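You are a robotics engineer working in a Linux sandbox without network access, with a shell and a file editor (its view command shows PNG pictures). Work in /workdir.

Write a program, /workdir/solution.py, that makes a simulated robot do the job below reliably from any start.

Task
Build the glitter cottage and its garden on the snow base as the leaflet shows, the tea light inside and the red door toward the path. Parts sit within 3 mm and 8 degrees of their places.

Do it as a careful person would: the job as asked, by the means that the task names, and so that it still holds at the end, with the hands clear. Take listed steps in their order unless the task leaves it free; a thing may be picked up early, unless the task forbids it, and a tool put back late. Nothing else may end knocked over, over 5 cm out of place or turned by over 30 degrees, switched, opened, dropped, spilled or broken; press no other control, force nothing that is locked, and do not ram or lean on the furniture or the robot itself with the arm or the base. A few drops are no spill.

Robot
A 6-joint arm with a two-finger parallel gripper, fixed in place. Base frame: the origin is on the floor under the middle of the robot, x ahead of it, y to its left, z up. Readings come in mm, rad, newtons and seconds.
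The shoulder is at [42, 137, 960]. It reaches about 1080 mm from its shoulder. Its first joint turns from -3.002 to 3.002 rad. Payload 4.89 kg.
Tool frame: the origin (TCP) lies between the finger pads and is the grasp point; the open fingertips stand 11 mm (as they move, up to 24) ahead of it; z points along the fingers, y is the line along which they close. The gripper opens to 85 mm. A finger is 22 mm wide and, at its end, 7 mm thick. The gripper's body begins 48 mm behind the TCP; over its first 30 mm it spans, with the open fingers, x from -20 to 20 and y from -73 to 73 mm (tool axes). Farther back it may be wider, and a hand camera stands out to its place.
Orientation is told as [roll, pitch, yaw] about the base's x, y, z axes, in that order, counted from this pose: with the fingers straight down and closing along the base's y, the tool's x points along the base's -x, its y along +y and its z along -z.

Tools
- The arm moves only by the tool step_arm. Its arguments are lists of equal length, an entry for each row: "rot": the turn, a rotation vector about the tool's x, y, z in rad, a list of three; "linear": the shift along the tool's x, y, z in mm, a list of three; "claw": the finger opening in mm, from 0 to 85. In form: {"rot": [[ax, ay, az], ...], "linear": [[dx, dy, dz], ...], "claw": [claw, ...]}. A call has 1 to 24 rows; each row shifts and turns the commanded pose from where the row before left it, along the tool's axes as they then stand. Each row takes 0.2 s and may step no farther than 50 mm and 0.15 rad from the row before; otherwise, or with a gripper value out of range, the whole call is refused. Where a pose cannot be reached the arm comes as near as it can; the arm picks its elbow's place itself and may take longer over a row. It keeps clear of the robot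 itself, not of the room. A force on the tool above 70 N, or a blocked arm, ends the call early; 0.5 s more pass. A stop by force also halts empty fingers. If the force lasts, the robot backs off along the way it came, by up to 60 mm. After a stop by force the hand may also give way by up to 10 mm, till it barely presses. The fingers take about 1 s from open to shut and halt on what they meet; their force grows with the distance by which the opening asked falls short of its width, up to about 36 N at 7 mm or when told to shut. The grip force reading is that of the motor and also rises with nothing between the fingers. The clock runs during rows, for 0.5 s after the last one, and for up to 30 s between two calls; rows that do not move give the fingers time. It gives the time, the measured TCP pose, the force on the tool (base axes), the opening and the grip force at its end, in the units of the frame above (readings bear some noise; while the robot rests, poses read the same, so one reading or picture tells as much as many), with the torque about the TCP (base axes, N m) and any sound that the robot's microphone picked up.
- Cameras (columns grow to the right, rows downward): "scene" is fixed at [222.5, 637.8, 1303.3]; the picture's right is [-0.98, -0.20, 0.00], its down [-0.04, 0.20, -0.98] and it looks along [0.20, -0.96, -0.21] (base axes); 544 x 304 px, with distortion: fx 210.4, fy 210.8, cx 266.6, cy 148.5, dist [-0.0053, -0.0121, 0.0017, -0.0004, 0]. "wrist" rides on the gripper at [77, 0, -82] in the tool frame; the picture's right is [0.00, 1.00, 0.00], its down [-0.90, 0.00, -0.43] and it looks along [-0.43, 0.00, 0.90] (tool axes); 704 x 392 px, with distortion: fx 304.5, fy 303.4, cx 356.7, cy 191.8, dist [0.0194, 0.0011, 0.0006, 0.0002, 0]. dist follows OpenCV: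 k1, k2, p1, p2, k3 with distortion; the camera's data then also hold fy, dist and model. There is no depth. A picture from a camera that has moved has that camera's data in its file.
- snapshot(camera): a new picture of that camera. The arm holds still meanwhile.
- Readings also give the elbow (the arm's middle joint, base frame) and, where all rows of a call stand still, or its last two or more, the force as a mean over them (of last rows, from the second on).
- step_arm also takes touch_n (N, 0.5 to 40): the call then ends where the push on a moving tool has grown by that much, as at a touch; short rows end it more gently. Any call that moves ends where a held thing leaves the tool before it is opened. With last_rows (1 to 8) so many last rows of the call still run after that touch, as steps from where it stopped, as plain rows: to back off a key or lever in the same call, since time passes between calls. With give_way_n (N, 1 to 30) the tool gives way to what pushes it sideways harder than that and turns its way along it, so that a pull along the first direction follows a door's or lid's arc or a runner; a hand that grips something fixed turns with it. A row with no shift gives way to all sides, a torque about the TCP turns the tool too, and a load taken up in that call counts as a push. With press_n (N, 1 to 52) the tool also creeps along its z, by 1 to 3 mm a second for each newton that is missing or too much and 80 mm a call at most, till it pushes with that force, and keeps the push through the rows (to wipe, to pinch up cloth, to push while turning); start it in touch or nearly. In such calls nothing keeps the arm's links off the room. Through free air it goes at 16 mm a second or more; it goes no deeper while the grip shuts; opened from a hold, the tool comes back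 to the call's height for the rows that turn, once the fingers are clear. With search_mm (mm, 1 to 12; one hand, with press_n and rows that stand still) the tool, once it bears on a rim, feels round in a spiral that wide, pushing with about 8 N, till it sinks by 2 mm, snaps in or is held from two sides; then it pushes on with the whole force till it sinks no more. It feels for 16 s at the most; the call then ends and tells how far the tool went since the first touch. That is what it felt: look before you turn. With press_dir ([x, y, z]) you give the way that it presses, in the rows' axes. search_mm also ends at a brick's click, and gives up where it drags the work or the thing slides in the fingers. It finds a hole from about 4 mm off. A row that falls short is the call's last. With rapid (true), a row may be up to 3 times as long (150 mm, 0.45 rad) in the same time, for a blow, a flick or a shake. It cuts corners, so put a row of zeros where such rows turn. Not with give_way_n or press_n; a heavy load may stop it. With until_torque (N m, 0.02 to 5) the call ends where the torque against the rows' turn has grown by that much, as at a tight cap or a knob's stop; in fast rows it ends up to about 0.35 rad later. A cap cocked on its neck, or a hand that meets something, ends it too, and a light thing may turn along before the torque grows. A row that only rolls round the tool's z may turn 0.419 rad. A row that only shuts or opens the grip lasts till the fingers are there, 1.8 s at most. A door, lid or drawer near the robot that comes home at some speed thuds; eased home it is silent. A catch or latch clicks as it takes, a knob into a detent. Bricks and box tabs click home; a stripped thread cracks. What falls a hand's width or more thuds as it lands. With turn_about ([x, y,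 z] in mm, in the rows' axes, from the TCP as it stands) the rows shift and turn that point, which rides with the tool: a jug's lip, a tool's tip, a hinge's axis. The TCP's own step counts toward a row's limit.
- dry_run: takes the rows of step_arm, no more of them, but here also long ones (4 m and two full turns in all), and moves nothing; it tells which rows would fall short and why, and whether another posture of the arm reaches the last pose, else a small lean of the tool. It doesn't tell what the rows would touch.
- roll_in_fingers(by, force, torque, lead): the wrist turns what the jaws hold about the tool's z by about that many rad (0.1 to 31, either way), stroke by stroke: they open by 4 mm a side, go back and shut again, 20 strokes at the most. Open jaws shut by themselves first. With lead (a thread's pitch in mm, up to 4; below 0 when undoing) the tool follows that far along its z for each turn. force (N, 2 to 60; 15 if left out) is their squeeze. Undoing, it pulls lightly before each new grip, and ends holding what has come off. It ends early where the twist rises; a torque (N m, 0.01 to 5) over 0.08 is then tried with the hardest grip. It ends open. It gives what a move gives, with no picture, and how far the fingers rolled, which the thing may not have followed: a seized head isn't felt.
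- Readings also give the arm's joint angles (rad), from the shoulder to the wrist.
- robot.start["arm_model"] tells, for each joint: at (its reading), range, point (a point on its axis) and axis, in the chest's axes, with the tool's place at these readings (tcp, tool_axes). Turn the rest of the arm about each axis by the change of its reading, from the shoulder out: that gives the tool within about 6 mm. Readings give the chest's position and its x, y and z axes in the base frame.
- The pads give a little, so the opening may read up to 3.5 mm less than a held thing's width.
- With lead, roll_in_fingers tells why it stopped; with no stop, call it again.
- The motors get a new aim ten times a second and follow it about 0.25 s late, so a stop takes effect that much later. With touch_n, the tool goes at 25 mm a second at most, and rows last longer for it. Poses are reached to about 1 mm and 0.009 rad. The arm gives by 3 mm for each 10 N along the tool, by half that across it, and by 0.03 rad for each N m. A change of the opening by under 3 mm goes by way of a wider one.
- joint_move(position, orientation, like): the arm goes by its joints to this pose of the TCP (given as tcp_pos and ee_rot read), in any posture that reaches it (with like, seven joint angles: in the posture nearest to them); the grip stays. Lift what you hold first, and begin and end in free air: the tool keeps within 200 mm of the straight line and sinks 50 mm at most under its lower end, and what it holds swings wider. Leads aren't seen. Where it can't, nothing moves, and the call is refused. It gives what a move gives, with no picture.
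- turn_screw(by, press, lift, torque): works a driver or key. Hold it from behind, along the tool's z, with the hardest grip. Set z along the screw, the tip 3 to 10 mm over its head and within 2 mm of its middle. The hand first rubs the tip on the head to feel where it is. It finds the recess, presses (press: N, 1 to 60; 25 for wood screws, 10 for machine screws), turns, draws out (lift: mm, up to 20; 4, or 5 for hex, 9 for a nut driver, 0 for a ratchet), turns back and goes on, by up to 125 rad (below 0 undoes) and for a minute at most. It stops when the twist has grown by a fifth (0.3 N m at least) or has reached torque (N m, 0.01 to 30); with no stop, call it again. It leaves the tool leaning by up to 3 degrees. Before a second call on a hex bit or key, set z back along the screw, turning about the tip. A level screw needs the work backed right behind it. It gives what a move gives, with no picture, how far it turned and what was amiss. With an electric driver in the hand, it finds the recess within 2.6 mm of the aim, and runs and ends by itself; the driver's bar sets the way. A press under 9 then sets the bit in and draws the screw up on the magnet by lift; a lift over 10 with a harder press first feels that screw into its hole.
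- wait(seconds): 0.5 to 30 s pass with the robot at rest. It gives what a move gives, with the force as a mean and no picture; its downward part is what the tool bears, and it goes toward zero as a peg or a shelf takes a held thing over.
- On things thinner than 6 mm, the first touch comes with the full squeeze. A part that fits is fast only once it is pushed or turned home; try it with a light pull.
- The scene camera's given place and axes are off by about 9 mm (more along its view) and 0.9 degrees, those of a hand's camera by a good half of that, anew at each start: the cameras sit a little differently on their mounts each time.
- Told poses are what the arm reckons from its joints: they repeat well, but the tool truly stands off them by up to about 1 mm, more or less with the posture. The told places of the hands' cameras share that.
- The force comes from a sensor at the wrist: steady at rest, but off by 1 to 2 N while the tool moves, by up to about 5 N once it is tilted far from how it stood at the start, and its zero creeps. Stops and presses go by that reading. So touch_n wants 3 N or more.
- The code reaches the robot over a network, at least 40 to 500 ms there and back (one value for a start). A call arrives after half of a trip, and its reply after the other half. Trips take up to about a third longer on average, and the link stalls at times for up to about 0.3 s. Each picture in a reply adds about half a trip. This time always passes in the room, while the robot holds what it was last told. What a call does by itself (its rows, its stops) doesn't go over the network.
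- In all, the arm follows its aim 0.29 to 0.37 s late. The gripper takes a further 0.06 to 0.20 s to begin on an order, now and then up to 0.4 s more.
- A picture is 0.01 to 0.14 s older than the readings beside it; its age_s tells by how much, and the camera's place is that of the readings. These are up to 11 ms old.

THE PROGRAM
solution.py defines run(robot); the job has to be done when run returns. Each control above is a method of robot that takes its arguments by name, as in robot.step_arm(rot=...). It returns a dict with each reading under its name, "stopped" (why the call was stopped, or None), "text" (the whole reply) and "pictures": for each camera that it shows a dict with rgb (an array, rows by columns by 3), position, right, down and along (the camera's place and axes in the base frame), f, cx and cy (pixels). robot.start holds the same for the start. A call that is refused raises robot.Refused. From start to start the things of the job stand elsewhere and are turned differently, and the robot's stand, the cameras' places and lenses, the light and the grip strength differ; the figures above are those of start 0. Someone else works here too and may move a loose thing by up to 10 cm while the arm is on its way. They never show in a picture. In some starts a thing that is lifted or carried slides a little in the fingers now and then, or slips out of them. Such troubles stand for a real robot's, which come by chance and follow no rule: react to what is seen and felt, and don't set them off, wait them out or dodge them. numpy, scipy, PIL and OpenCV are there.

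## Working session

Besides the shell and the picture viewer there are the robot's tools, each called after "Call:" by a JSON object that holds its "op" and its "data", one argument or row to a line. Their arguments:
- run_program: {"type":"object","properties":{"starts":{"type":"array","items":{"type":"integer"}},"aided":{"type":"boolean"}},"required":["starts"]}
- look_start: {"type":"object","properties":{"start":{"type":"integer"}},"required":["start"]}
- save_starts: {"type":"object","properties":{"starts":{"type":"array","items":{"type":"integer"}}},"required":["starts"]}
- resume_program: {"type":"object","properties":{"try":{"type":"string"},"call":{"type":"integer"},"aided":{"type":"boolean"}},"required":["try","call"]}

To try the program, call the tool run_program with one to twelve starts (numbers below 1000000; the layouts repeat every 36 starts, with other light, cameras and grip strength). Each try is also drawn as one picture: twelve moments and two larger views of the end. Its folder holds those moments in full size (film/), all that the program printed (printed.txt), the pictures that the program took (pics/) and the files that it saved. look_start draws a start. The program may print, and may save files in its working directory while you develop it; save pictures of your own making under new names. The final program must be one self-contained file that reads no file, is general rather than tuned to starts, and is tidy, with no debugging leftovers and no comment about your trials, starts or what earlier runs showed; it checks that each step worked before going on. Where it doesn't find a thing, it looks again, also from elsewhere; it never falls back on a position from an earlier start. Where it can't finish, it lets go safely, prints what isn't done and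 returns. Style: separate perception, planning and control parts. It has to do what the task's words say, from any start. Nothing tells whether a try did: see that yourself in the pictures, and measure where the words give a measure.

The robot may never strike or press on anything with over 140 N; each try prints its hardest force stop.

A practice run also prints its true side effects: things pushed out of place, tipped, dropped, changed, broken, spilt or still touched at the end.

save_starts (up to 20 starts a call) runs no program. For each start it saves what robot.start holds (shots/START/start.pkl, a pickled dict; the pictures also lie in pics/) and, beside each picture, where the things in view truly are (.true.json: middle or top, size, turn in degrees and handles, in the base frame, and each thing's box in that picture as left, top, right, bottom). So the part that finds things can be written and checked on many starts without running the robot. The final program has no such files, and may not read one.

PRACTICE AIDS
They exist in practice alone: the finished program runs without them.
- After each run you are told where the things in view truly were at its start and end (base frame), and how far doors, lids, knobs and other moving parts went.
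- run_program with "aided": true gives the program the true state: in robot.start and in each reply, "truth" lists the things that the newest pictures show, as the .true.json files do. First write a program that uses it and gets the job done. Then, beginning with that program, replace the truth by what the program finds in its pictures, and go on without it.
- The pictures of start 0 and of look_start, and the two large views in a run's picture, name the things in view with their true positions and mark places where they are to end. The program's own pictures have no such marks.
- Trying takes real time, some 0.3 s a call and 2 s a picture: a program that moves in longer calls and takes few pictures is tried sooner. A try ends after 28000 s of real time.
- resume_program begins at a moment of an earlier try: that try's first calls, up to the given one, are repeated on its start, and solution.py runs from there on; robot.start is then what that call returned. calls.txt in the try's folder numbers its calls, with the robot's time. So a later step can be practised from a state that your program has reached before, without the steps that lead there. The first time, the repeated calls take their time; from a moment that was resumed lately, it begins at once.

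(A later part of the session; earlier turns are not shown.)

Call:
{"op": "run_program", "data": {
  "starts": [10,13,14,15,16,17,18,19,20,21,22,23],
  "aided": true
}}

```text
start 10: the program ran to its end; ended at 75 s after 29 calls; force stops 0; side effects: none; picture: runs/015_start10/film.png
truly, at the start (base frame, mm): snow base middle [473.0, -665.0, 757.0], turned -138.0 degrees; door gable middle [627.0, -539.0, 805.0], turned -130.0 degrees; window gable middle [664.0, -570.0, 805.0], turned -130.0 degrees; side wall middle [562.0, -485.0, 784.0], turned -130.0 degrees; picket fence middle [494.0, -428.0, 773.0], turned -130.0 degrees; side wall middle [596.0, -513.0, 784.0], turned -130.0 degrees; picket fence middle [528.0, -456.0, 773.0], turned -130.0 degrees; snowy roof middle [268.0, -884.0, 785.0], turned -80.0 degrees; battery tea light middle [275.0, -714.0, 767.0], turned -129.0 degrees; green brush tree middle [377.0, -803.0, 783.0], turned 140.0 degrees; green brush tree middle [410.0, -515.0, 783.0], turned 95.0 degrees; cream brush tree middle [144.0, -766.0, 783.0], turned 46.0 degrees; toy snowman middle [141.0, -837.0, 777.0], turned -117.0 degrees; toy lantern post middle [205.0, -705.0, 782.0], turned -108.0 degrees
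truly, at the end (base frame, mm): snow base middle [473.0, -665.0, 757.0], turned -138.0 degrees; door gable middle [627.0, -539.0, 805.0], turned -130.0 degrees; window gable middle [664.0, -570.0, 805.0], turned -130.0 degrees; side wall middle [562.0, -485.0, 784.0], turned -130.0 degrees; picket fence middle [494.0, -428.0, 773.0], turned -130.0 degrees; side wall middle [596.0, -513.0, 784.0], turned -130.0 degrees; picket fence middle [528.0, -456.0, 773.0], turned -130.0 degrees; snowy roof middle [268.0, -884.0, 785.0], turned -80.0 degrees; green brush tree middle [410.0, -515.0, 783.0], turned 95.0 degrees; cottage leaflet middle [614.0, -819.0, 883.0], turned -135.0 degrees; slotted drying rack middle [578.0, -498.0, 758.0], turned -130.0 degrees

start 13: the program ran to its end; ended at 81 s after 29 calls; force stops 0; side effects: none; picture: runs/015_start13/film.png
truly, at the start (base frame, mm): snow base middle [762.0, 108.0, 757.0], turned 88.0 degrees; door gable middle [835.0, 341.0, 805.0], turned -93.0 degrees; window gable middle [883.0, 339.0, 805.0], turned -93.0 degrees; side wall middle [751.0, 346.0, 784.0], turned -93.0 degrees; picket fence middle [662.0, 350.0, 773.0], turned -93.0 degrees; side wall middle [795.0, 343.0, 784.0], turned -93.0 degrees; picket fence middle [706.0, 348.0, 773.0], turned -93.0 degrees; snowy roof middle [947.0, -206.0, 785.0], turned 161.0 degrees; battery tea light middle [719.0, -219.0, 767.0], turned -99.0 degrees; green brush tree middle [719.0, -133.0, 783.0], turned -79.0 degrees; green brush tree middle [686.0, -48.0, 783.0], turned -80.0 degrees; cream brush tree middle [646.0, -208.0, 783.0], turned -150.0 degrees; toy snowman middle [810.0, -58.0, 777.0], turned -90.0 degrees; toy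 lantern post middle [767.0, -36.0, 782.0], turned -115.0 degrees; slotted drying rack middle [772.0, 345.0, 758.0], turned -93.0 degrees
truly, at the end (base frame, mm): snow base middle [762.0, 108.0, 757.0], turned 88.0 degrees; door gable middle [835.0, 341.0, 805.0], turned -93.0 degrees; window gable middle [883.0, 339.0, 805.0], turned -93.0 degrees; side wall middle [751.0, 346.0, 784.0], turned -93.0 degrees; picket fence middle [662.0, 350.0, 773.0], turned -93.0 degrees; side wall middle [795.0, 343.0, 784.0], turned -93.0 degrees; picket fence middle [706.0, 348.0, 773.0], turned -93.0 degrees; snowy roof middle [947.0, -206.0, 785.0], turned 161.0 degrees; battery tea light middle [719.0, -219.0, 767.0], turned -99.0 degrees; green brush tree middle [719.0, -133.0, 783.0], turned -79.0 degrees; green brush tree middle [686.0, -48.0, 783.0], turned -80.0 degrees; cream brush tree middle [646.0, -208.0, 783.0], turned -150.0 degrees; toy snowman middle [810.0, -58.0, 777.0], turned -90.0 degrees; toy lantern post middle [767.0, -36.0, 782.0], turned -115.0 degrees; cottage leaflet middle [1009.0, 90.0, 883.0], turned -90.0 degrees; slotted drying rack middle [772.0, 345.0, 758.0], turned -93.0 degrees

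start 14: the program ran to its end; ended at 82 s after 29 calls; force stops 0; side effects: none; picture: runs/015_start14/film.png
truly, at the start (base frame, mm): snow base middle [900.0, 40.0, 757.0], turned -90.0 degrees; door gable middle [906.0, 301.0, 805.0], turned -92.0 degrees; window gable middle [954.0, 300.0, 805.0], turned -92.0 degrees; side wall middle [822.0, 304.0, 784.0], turned -92.0 degrees; picket fence middle [733.0, 306.0, 773.0], turned -92.0 degrees; side wall middle [865.0, 302.0, 784.0], turned -92.0 degrees; picket fence middle [777.0, 305.0, 773.0], turned -92.0 degrees; snowy roof middle [1016.0, -258.0, 785.0], turned -16.0 degrees; battery tea light middle [883.0, -136.0, 767.0], turned 10.0 degrees; green brush tree middle [946.0, 197.0, 783.0], turned -33.0 degrees; green brush tree middle [824.0, -147.0, 783.0], turned 61.0 degrees; cream brush tree middle [743.0, 25.0, 783.0], turned -56.0 degrees; toy snowman middle [766.0, 122.0, 777.0], turned 122.0 degrees; toy lantern post middle [874.0, -204.0, 782.0], turned -82.0 degrees; slotted drying rack middle [843.0, 303.0, 758.0], turned -92.0 degrees
truly, at the end (base frame, mm): snow base middle [900.0, 40.0, 757.0], turned -90.0 degrees; door gable middle [906.0, 301.0, 805.0], turned -92.0 degrees; window gable middle [954.0, 300.0, 805.0], turned -92.0 degrees; side wall middle [822.0, 304.0, 784.0], turned -92.0 degrees; picket fence middle [733.0, 306.0, 773.0], turned -92.0 degrees; side wall middle [865.0, 302.0, 784.0], turned -92.0 degrees; picket fence middle [777.0, 305.0, 773.0], turned -92.0 degrees; snowy roof middle [1016.0, -258.0, 785.0], turned -16.0 degrees; battery tea light middle [883.0, -136.0, 767.0], turned 10.0 degrees; green brush tree middle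 [946.0, 197.0, 783.0], turned -33.0 degrees; green brush tree middle [824.0, -147.0, 783.0], turned 61.0 degrees; cream brush tree middle [743.0, 25.0, 783.0], turned -56.0 degrees; toy snowman middle [766.0, 122.0, 777.0], turned 122.0 degrees; cottage leaflet middle [1109.0, 40.0, 883.0], turned -90.0 degrees; slotted drying rack middle [843.0, 303.0, 758.0], turned -92.0 degrees

start 15: the program ran to its end; ended at 84 s after 31 calls; force stops 0; side effects: none; picture: runs/015_start15/film.png
truly, at the start (base frame, mm): snow base middle [904.0, 28.0, 757.0], turned -88.0 degrees; door gable middle [934.0, 217.0, 805.0], turned -90.0 degrees; window gable middle [982.0, 217.0, 805.0], turned -90.0 degrees; side wall middle [849.0, 217.0, 784.0], turned -90.0 degrees; picket fence middle [760.0, 217.0, 773.0], turned -90.0 degrees; side wall middle [893.0, 217.0, 784.0], turned -90.0 degrees; picket fence middle [804.0, 217.0, 773.0], turned -90.0 degrees; snowy roof middle [935.0, -276.0, 785.0], turned -71.0 degrees; battery tea light middle [731.0, 81.0, 767.0], turned 150.0 degrees; green brush tree middle [758.0, -208.0, 783.0], turned -147.0 degrees; green brush tree middle [933.0, -138.0, 783.0], turned 123.0 degrees; cream brush tree middle [759.0, -49.0, 783.0], turned 72.0 degrees; toy snowman middle [820.0, -336.0, 777.0], turned -111.0 degrees; toy lantern post middle [884.0, -184.0, 782.0], turned -67.0 degrees
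truly, at the end (base frame, mm): snow base middle [904.0, 28.0, 757.0], turned -88.0 degrees; door gable middle [934.0, 217.0, 805.0], turned -90.0 degrees; window gable middle [982.0, 217.0, 805.0], turned -90.0 degrees; side wall middle [849.0, 217.0, 784.0], turned -90.0 degrees; picket fence middle [760.0, 217.0, 773.0], turned -90.0 degrees; side wall middle [893.0, 217.0, 784.0], turned -90.0 degrees; picket fence middle [804.0, 217.0, 773.0], turned -90.0 degrees; snowy roof middle [935.0, -276.0, 785.0], turned -71.0 degrees; battery tea light middle [731.0, 81.0, 767.0], turned 150.0 degrees; green brush tree middle [758.0, -208.0, 783.0], turned -147.0 degrees; green brush tree middle [933.0, -138.0, 783.0], turned 123.0 degrees; cream brush tree middle [759.0, -49.0, 783.0], turned 72.0 degrees; toy snowman middle [820.0, -336.0, 777.0], turned -111.0 degrees; toy lantern post middle [884.0, -184.0, 782.0], turned -67.0 degrees; cottage leaflet middle [1109.0, -10.0, 883.0], turned -90.0 degrees; slotted drying rack middle [870.0, 217.0, 758.0], turned -90.0 degrees

start 16: the program ran to its end; ended at 80 s after 30 calls; force stops 0; side effects: none; picture: runs/015_start16/film.png
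truly, at the start (base frame, mm): snow base middle [950.0, 26.0, 757.0], turned -82.0 degrees; door gable middle [982.0, 238.0, 805.0], turned -88.0 degrees; window gable middle [1029.0, 240.0, 805.0], turned -88.0 degrees; side wall middle [897.0, 234.0, 784.0], turned -88.0 degrees; picket fence middle [808.0, 231.0, 773.0], turned -88.0 degrees; side wall middle [941.0, 236.0, 784.0], turned -88.0 degrees; picket fence middle [852.0, 232.0, 773.0], turned -88.0 degrees; snowy roof middle [1036.0, -307.0, 785.0], turned 155.0 degrees; battery tea light middle [864.0, -282.0, 767.0], turned -89.0 degrees; green brush tree middle [800.0, -321.0, 783.0], turned -22.0 degrees; green brush tree middle [790.0, -29.0, 783.0], turned 34.0 degrees; cream brush tree middle [835.0, -128.0, 783.0], turned -34.0 degrees; toy snowman middle [930.0, -156.0, 777.0], turned 122.0 degrees; toy lantern post middle [869.0, -183.0, 782.0], turned -113.0 degrees
truly, at the end (base frame, mm): snow base middle [950.0, 26.0, 757.0], turned -82.0 degrees; door gable middle [982.0, 238.0, 805.0], turned -88.0 degrees; window gable middle [1029.0, 240.0, 805.0], turned -88.0 degrees; side wall middle [897.0, 234.0, 784.0], turned -88.0 degrees; picket fence middle [808.0, 231.0, 773.0], turned -88.0 degrees; side wall middle [941.0, 236.0, 784.0], turned -88.0 degrees; picket fence middle [852.0, 232.0, 773.0], turned -88.0 degrees; snowy roof middle [1036.0, -307.0, 785.0], turned 155.0 degrees; battery tea light middle [864.0, -282.0, 767.0], turned -89.0 degrees; green brush tree middle [800.0, -321.0, 783.0], turned -22.0 degrees; green brush tree middle [790.0, -29.0, 783.0], turned 34.0 degrees; cream brush tree middle [835.0, -128.0, 783.0], turned -34.0 degrees; toy snowman middle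 [930.0, -156.0, 777.0], turned 122.0 degrees; cottage leaflet middle [1159.0, -10.0, 883.0], turned -90.0 degrees; slotted drying rack middle [918.0, 235.0, 758.0], turned -88.0 degrees

start 17: the program ran to its end; ended at 82 s after 30 calls; force stops 0; side effects: none; picture: runs/015_start17/film.png
truly, at the start (base frame, mm): snow base middle [864.0, 17.0, 757.0], turned -89.0 degrees; door gable middle [926.0, 261.0, 805.0], turned -86.0 degrees; window gable middle [974.0, 264.0, 805.0], turned -86.0 degrees; side wall middle [842.0, 255.0, 784.0], turned -86.0 degrees; picket fence middle [753.0, 249.0, 773.0], turned -86.0 degrees; side wall middle [885.0, 258.0, 784.0], turned -86.0 degrees; picket fence middle [797.0, 252.0, 773.0], turned -86.0 degrees; snowy roof middle [910.0, -227.0, 785.0], turned -64.0 degrees; battery tea light middle [1095.0, -240.0, 767.0], turned 168.0 degrees; green brush tree middle [748.0, 90.0, 783.0], turned 180.0 degrees; green brush tree middle [982.0, -113.0, 783.0], turned 120.0 degrees; cream brush tree middle [798.0, -246.0, 783.0], turned -95.0 degrees; toy snowman middle [805.0, -152.0, 777.0], turned 12.0 degrees; toy lantern post middle [808.0, -200.0, 782.0], turned -68.0 degrees
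truly, at the end (base frame, mm): snow base middle [864.0, 17.0, 757.0], turned -89.0 degrees; door gable middle [926.0, 261.0, 805.0], turned -86.0 degrees; window gable middle [974.0, 264.0, 805.0], turned -86.0 degrees; side wall middle [842.0, 255.0, 784.0], turned -86.0 degrees; picket fence middle [753.0, 249.0, 773.0], turned -86.0 degrees; side wall middle [885.0, 258.0, 784.0], turned -86.0 degrees; picket fence middle [797.0, 252.0, 773.0], turned -86.0 degrees; snowy roof middle [910.0, -227.0, 785.0], turned -64.0 degrees; battery tea light middle [1095.0, -240.0, 767.0], turned 168.0 degrees; green brush tree middle [748.0, 90.0, 783.0], turned 180.0 degrees; green brush tree middle [982.0, -113.0, 783.0], turned 120.0 degrees; cream brush tree middle [798.0, -246.0, 783.0], turned -95.0 degrees; toy snowman middle [805.0, -152.0, 777.0], turned 12.0 degrees; toy lantern post middle [808.0, -200.0, 782.0], turned -68.0 degrees; cottage leaflet middle [1109.0, 40.0, 883.0], turned -90.0 degrees; slotted drying rack middle [863.0, 256.0, 758.0], turned -86.0 degrees

start 18: the program ran to its end; ended at 79 s after 31 calls; force stops 0; side effects: none; picture: runs/015_start18/film.png
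truly, at the start (base frame, mm): snow base middle [758.0, 39.0, 757.0], turned -178.0 degrees; door gable middle [819.0, 235.0, 805.0], turned -98.0 degrees; window gable middle [866.0, 228.0, 805.0], turned -98.0 degrees; side wall middle [735.0, 248.0, 784.0], turned -98.0 degrees; picket fence middle [647.0, 261.0, 773.0], turned -98.0 degrees; side wall middle [778.0, 241.0, 784.0], turned -98.0 degrees; picket fence middle [690.0, 254.0, 773.0], turned -98.0 degrees; snowy roof middle [794.0, -212.0, 785.0], turned -153.0 degrees; battery tea light middle [688.0, -279.0, 767.0], turned 82.0 degrees; green brush tree middle [793.0, -112.0, 783.0], turned 45.0 degrees; green brush tree middle [612.0, 86.0, 783.0], turned -143.0 degrees; cream brush tree middle [865.0, -335.0, 783.0], turned 139.0 degrees; toy snowman middle [665.0, -141.0, 777.0], turned -78.0 degrees; toy lantern post middle [716.0, -110.0, 782.0], turned -60.0 degrees
truly, at the end (base frame, mm): snow base middle [758.0, 39.0, 757.0], turned -178.0 degrees; door gable middle [819.0, 235.0, 805.0], turned -98.0 degrees; window gable middle [866.0, 228.0, 805.0], turned -98.0 degrees; side wall middle [735.0, 248.0, 784.0], turned -98.0 degrees; picket fence middle [647.0, 261.0, 773.0], turned -98.0 degrees; side wall middle [778.0, 241.0, 784.0], turned -98.0 degrees; picket fence middle [690.0, 254.0, 773.0], turned -98.0 degrees; snowy roof middle [794.0, -212.0, 785.0], turned -153.0 degrees; battery tea light middle [688.0, -279.0, 767.0], turned 82.0 degrees; green brush tree middle [793.0, -112.0, 783.0], turned 45.0 degrees; green brush tree middle [612.0, 86.0, 783.0], turned -143.0 degrees; cream brush tree middle [865.0, -335.0, 783.0], turned 139.0 degrees; toy snowman middle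 [665.0, -141.0, 777.0], turned -78.0 degrees; cottage leaflet middle [1009.0, 40.0, 883.0], turned -90.0 degrees; slotted drying rack middle [756.0, 244.0, 758.0], turned -98.0 degrees

start 19: the program ran to its end; ended at 81 s after 27 calls; force stops 0; side effects: none; picture: runs/015_start19/film.png
truly, at the start (base frame, mm): snow base middle [886.0, 114.0, 757.0], turned 92.0 degrees; door gable middle [960.0, 304.0, 805.0], turned -89.0 degrees; window gable middle [1007.0, 305.0, 805.0], turned -89.0 degrees; side wall middle [875.0, 302.0, 784.0], turned -89.0 degrees; picket fence middle [786.0, 300.0, 773.0], turned -89.0 degrees; side wall middle [919.0, 303.0, 784.0], turned -89.0 degrees; picket fence middle [830.0, 301.0, 773.0], turned -89.0 degrees; snowy roof middle [977.0, -144.0, 785.0], turned 90.0 degrees; battery tea light middle [1018.0, 22.0, 767.0], turned -103.0 degrees; green brush tree middle [904.0, -37.0, 783.0], turned -68.0 degrees; green brush tree middle [835.0, -82.0, 783.0], turned -116.0 degrees; cream brush tree middle [802.0, -224.0, 783.0], turned -159.0 degrees; toy snowman middle [877.0, -182.0, 777.0], turned 3.0 degrees; toy lantern post middle [782.0, -75.0, 782.0], turned -104.0 degrees
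truly, at the end (base frame, mm): snow base middle [886.0, 114.0, 757.0], turned 92.0 degrees; door gable middle [960.0, 304.0, 805.0], turned -89.0 degrees; window gable middle [1007.0, 305.0, 805.0], turned -89.0 degrees; side wall middle [875.0, 302.0, 784.0], turned -89.0 degrees; picket fence middle [786.0, 300.0, 773.0], turned -89.0 degrees; side wall middle [919.0, 303.0, 784.0], turned -89.0 degrees; picket fence middle [830.0, 301.0, 773.0], turned -89.0 degrees; snowy roof middle [977.0, -144.0, 785.0], turned 90.0 degrees; battery tea light middle [1018.0, 22.0, 767.0], turned -103.0 degrees; green brush tree middle [904.0, -37.0, 783.0], turned -68.0 degrees; green brush tree middle [835.0, -82.0, 783.0], turned -116.0 degrees; cream brush tree middle [802.0, -224.0, 783.0], turned -159.0 degrees; toy snowman middle [877.0, -182.0, 777.0], turned 3.0 degrees; toy lantern post middle [782.0, -75.0, 782.0], turned -104.0 degrees; cottage leaflet middle [1159.0, 90.0, 883.0], turned -90.0 degrees; slotted drying rack middle [896.0, 303.0, 758.0], turned -89.0 degrees

start 20: the program ran to its end; ended at 77 s after 31 calls; force stops 0; side effects: none; picture: runs/015_start20/film.png
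truly, at the start (base frame, mm): snow base middle [710.0, -270.0, 757.0], turned -87.0 degrees; door gable middle [726.0, -47.0, 805.0], turned -105.0 degrees; window gable middle [772.0, -60.0, 805.0], turned -105.0 degrees; side wall middle [644.0, -25.0, 784.0], turned -105.0 degrees; picket fence middle [558.0, -1.0, 773.0], turned -105.0 degrees; side wall middle [686.0, -36.0, 784.0], turned -105.0 degrees; picket fence middle [601.0, -13.0, 773.0], turned -105.0 degrees; snowy roof middle [724.0, -559.0, 785.0], turned -94.0 degrees; battery tea light middle [658.0, -435.0, 767.0], turned 16.0 degrees; green brush tree middle [584.0, -183.0, 783.0], turned 61.0 degrees; green brush tree middle [590.0, -431.0, 783.0], turned -153.0 degrees; cream brush tree middle [567.0, -336.0, 783.0], turned 177.0 degrees; toy snowman middle [608.0, -595.0, 777.0], turned 47.0 degrees; toy lantern post middle [551.0, -525.0, 782.0], turned -119.0 degrees
truly, at the end (base frame, mm): snow base middle [710.0, -270.0, 757.0], turned -87.0 degrees; door gable middle [726.0, -47.0, 805.0], turned -105.0 degrees; window gable middle [772.0, -60.0, 805.0], turned -105.0 degrees; side wall middle [644.0, -25.0, 784.0], turned -105.0 degrees; picket fence middle [558.0, -1.0, 773.0], turned -105.0 degrees; side wall middle [686.0, -36.0, 784.0], turned -105.0 degrees; picket fence middle [601.0, -13.0, 773.0], turned -105.0 degrees; snowy roof middle [724.0, -559.0, 785.0], turned -94.0 degrees; battery tea light middle [658.0, -435.0, 767.0], turned 16.0 degrees; green brush tree middle [584.0, -183.0, 783.0], turned 61.0 degrees; green brush tree middle [590.0, -431.0, 783.0], turned -153.0 degrees; cream brush tree middle [567.0, -336.0, 783.0], turned 177.0 degrees; toy snowman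 middle [608.0, -595.0, 777.0], turned 47.0 degrees; cottage leaflet middle [909.0, -260.0, 883.0], turned -90.0 degrees; slotted drying rack middle [664.0, -30.0, 758.0], turned -105.0 degrees

start 21: the program ran to its end; ended at 80 s after 29 calls; force stops 0; side effects: none; picture: runs/015_start21/film.png
truly, at the start (base frame, mm): snow base middle [812.0, 22.0, 757.0], turned -92.0 degrees; door gable middle [822.0, 262.0, 805.0], turned -100.0 degrees; window gable middle [869.0, 254.0, 805.0], turned -100.0 degrees; side wall middle [739.0, 278.0, 784.0], turned -100.0 degrees; picket fence middle [652.0, 294.0, 773.0], turned -100.0 degrees; side wall middle [782.0, 270.0, 784.0], turned -100.0 degrees; picket fence middle [695.0, 286.0, 773.0], turned -100.0 degrees; snowy roof middle [824.0, -164.0, 785.0], turned -167.0 degrees; battery tea light middle [656.0, -76.0, 767.0], turned 93.0 degrees; green brush tree middle [684.0, 42.0, 783.0], turned 27.0 degrees; green brush tree middle [688.0, -202.0, 783.0], turned -112.0 degrees; cream brush tree middle [660.0, 154.0, 783.0], turned 154.0 degrees; toy snowman middle [630.0, -209.0, 777.0], turned -92.0 degrees; toy lantern post middle [705.0, -145.0, 782.0], turned -100.0 degrees; slotted drying rack middle [760.0, 274.0, 758.0], turned -100.0 degrees
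truly, at the end (base frame, mm): snow base middle [812.0, 22.0, 757.0], turned -92.0 degrees; door gable middle [822.0, 262.0, 805.0], turned -100.0 degrees; window gable middle [869.0, 254.0, 805.0], turned -100.0 degrees; side wall middle [739.0, 278.0, 784.0], turned -100.0 degrees; picket fence middle [652.0, 294.0, 773.0], turned -100.0 degrees; side wall middle [782.0, 270.0, 784.0], turned -100.0 degrees; picket fence middle [695.0, 286.0, 773.0], turned -100.0 degrees; snowy roof middle [824.0, -164.0, 785.0], turned -167.0 degrees; battery tea light middle [656.0, -76.0, 767.0], turned 93.0 degrees; green brush tree middle [684.0, 42.0, 783.0], turned 27.0 degrees; green brush tree middle [688.0, -202.0, 783.0], turned -112.0 degrees; cream brush tree middle [660.0, 154.0, 783.0], turned 154.0 degrees; toy snowman middle [630.0, -209.0, 777.0], turned -92.0 degrees; toy lantern post middle [705.0, -145.0, 782.0], turned -100.0 degrees; cottage leaflet middle [1009.0, 40.0, 883.0], turned -90.0 degrees; slotted drying rack middle [760.0, 274.0, 758.0], turned -100.0 degrees

start 22: the program ran to its end; ended at 74 s after 30 calls; force stops 0; side effects: none; picture: runs/015_start22/film.png
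truly, at the start (base frame, mm): snow base middle [577.0, -562.0, 757.0], turned -124.0 degrees; door gable middle [780.0, -446.0, 805.0], turned -142.0 degrees; window gable middle [809.0, -484.0, 805.0], turned -142.0 degrees; side wall middle [728.0, -380.0, 784.0], turned -142.0 degrees; picket fence middle [673.0, -310.0, 773.0], turned -142.0 degrees; side wall middle [755.0, -414.0, 784.0], turned -142.0 degrees; picket fence middle [700.0, -344.0, 773.0], turned -142.0 degrees; snowy roof middle [441.0, -791.0, 785.0], turned 136.0 degrees; battery tea light middle [303.0, -780.0, 767.0], turned -146.0 degrees; green brush tree middle [408.0, -537.0, 783.0], turned -69.0 degrees; green brush tree middle [264.0, -707.0, 783.0], turned -154.0 degrees; cream brush tree middle [542.0, -759.0, 783.0], turned 135.0 degrees; toy snowman middle [413.0, -885.0, 777.0], turned -82.0 degrees; toy lantern post middle [377.0, -652.0, 782.0], turned -148.0 degrees
truly, at the end (base frame, mm): snow base middle [577.0, -562.0, 757.0], turned -124.0 degrees; window gable middle [809.0, -484.0, 805.0], turned -142.0 degrees; snowy roof middle [441.0, -791.0, 785.0], turned 136.0 degrees; battery tea light middle [303.0, -780.0, 767.0], turned -146.0 degrees; green brush tree middle [408.0, -537.0, 783.0], turned -69.0 degrees; green brush tree middle [264.0, -707.0, 783.0], turned -154.0 degrees; cream brush tree middle [542.0, -759.0, 783.0], turned 135.0 degrees; toy snowman middle [413.0, -885.0, 777.0], turned -82.0 degrees; cottage leaflet middle [742.0, -755.0, 883.0], turned -135.0 degrees

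start 23: the program ran to its end; ended at 75 s after 29 calls; force stops 0; side effects: none; picture: runs/015_start23/film.png
truly, at the start (base frame, mm): snow base middle [694.0, -155.0, 757.0], turned -94.0 degrees; door gable middle [735.0, 84.0, 805.0], turned -92.0 degrees; window gable middle [782.0, 83.0, 805.0], turned -92.0 degrees; side wall middle [650.0, 86.0, 784.0], turned -92.0 degrees; picket fence middle [561.0, 89.0, 773.0], turned -92.0 degrees; side wall middle [694.0, 85.0, 784.0], turned -92.0 degrees; picket fence middle [605.0, 87.0, 773.0], turned -92.0 degrees; snowy roof middle [667.0, -407.0, 785.0], turned -105.0 degrees; battery tea light middle [767.0, -369.0, 767.0], turned 66.0 degrees; green brush tree middle [692.0, -7.0, 783.0], turned -178.0 degrees; green brush tree middle [572.0, -344.0, 783.0], turned 68.0 degrees; cream brush tree middle [541.0, -123.0, 783.0], turned 62.0 degrees; toy snowman middle [665.0, -523.0, 777.0], turned 12.0 degrees; toy lantern post middle [535.0, -293.0, 782.0], turned -71.0 degrees; slotted drying rack middle [671.0, 86.0, 758.0], turned -92.0 degrees
truly, at the end (base frame, mm): snow base middle [694.0, -155.0, 757.0], turned -94.0 degrees; door gable middle [735.0, 84.0, 805.0], turned -92.0 degrees; window gable middle [782.0, 83.0, 805.0], turned -92.0 degrees; side wall middle [650.0, 86.0, 784.0], turned -92.0 degrees; picket fence middle [561.0, 89.0, 773.0], turned -92.0 degrees; side wall middle [694.0, 85.0, 784.0], turned -92.0 degrees; picket fence middle [605.0, 87.0, 773.0], turned -92.0 degrees; snowy roof middle [667.0, -407.0, 785.0], turned -105.0 degrees; battery tea light middle [767.0, -369.0, 767.0], turned 66.0 degrees; green brush tree middle [692.0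, -7.0, 783.0], turned -178.0 degrees; green brush tree middle [572.0, -344.0, 783.0], turned 68.0 degrees; cream brush tree middle [541.0, -123.0, 783.0], turned 62.0 degrees; toy snowman middle [665.0, -523.0, 777.0], turned 12.0 degrees; toy lantern post middle [535.0, -293.0, 782.0], turned -71.0 degrees; cottage leaflet middle [909.0, -160.0, 883.0], turned -90.0 degrees; slotted drying rack middle [671.0, 86.0, 758.0], turned -92.0 degrees
```

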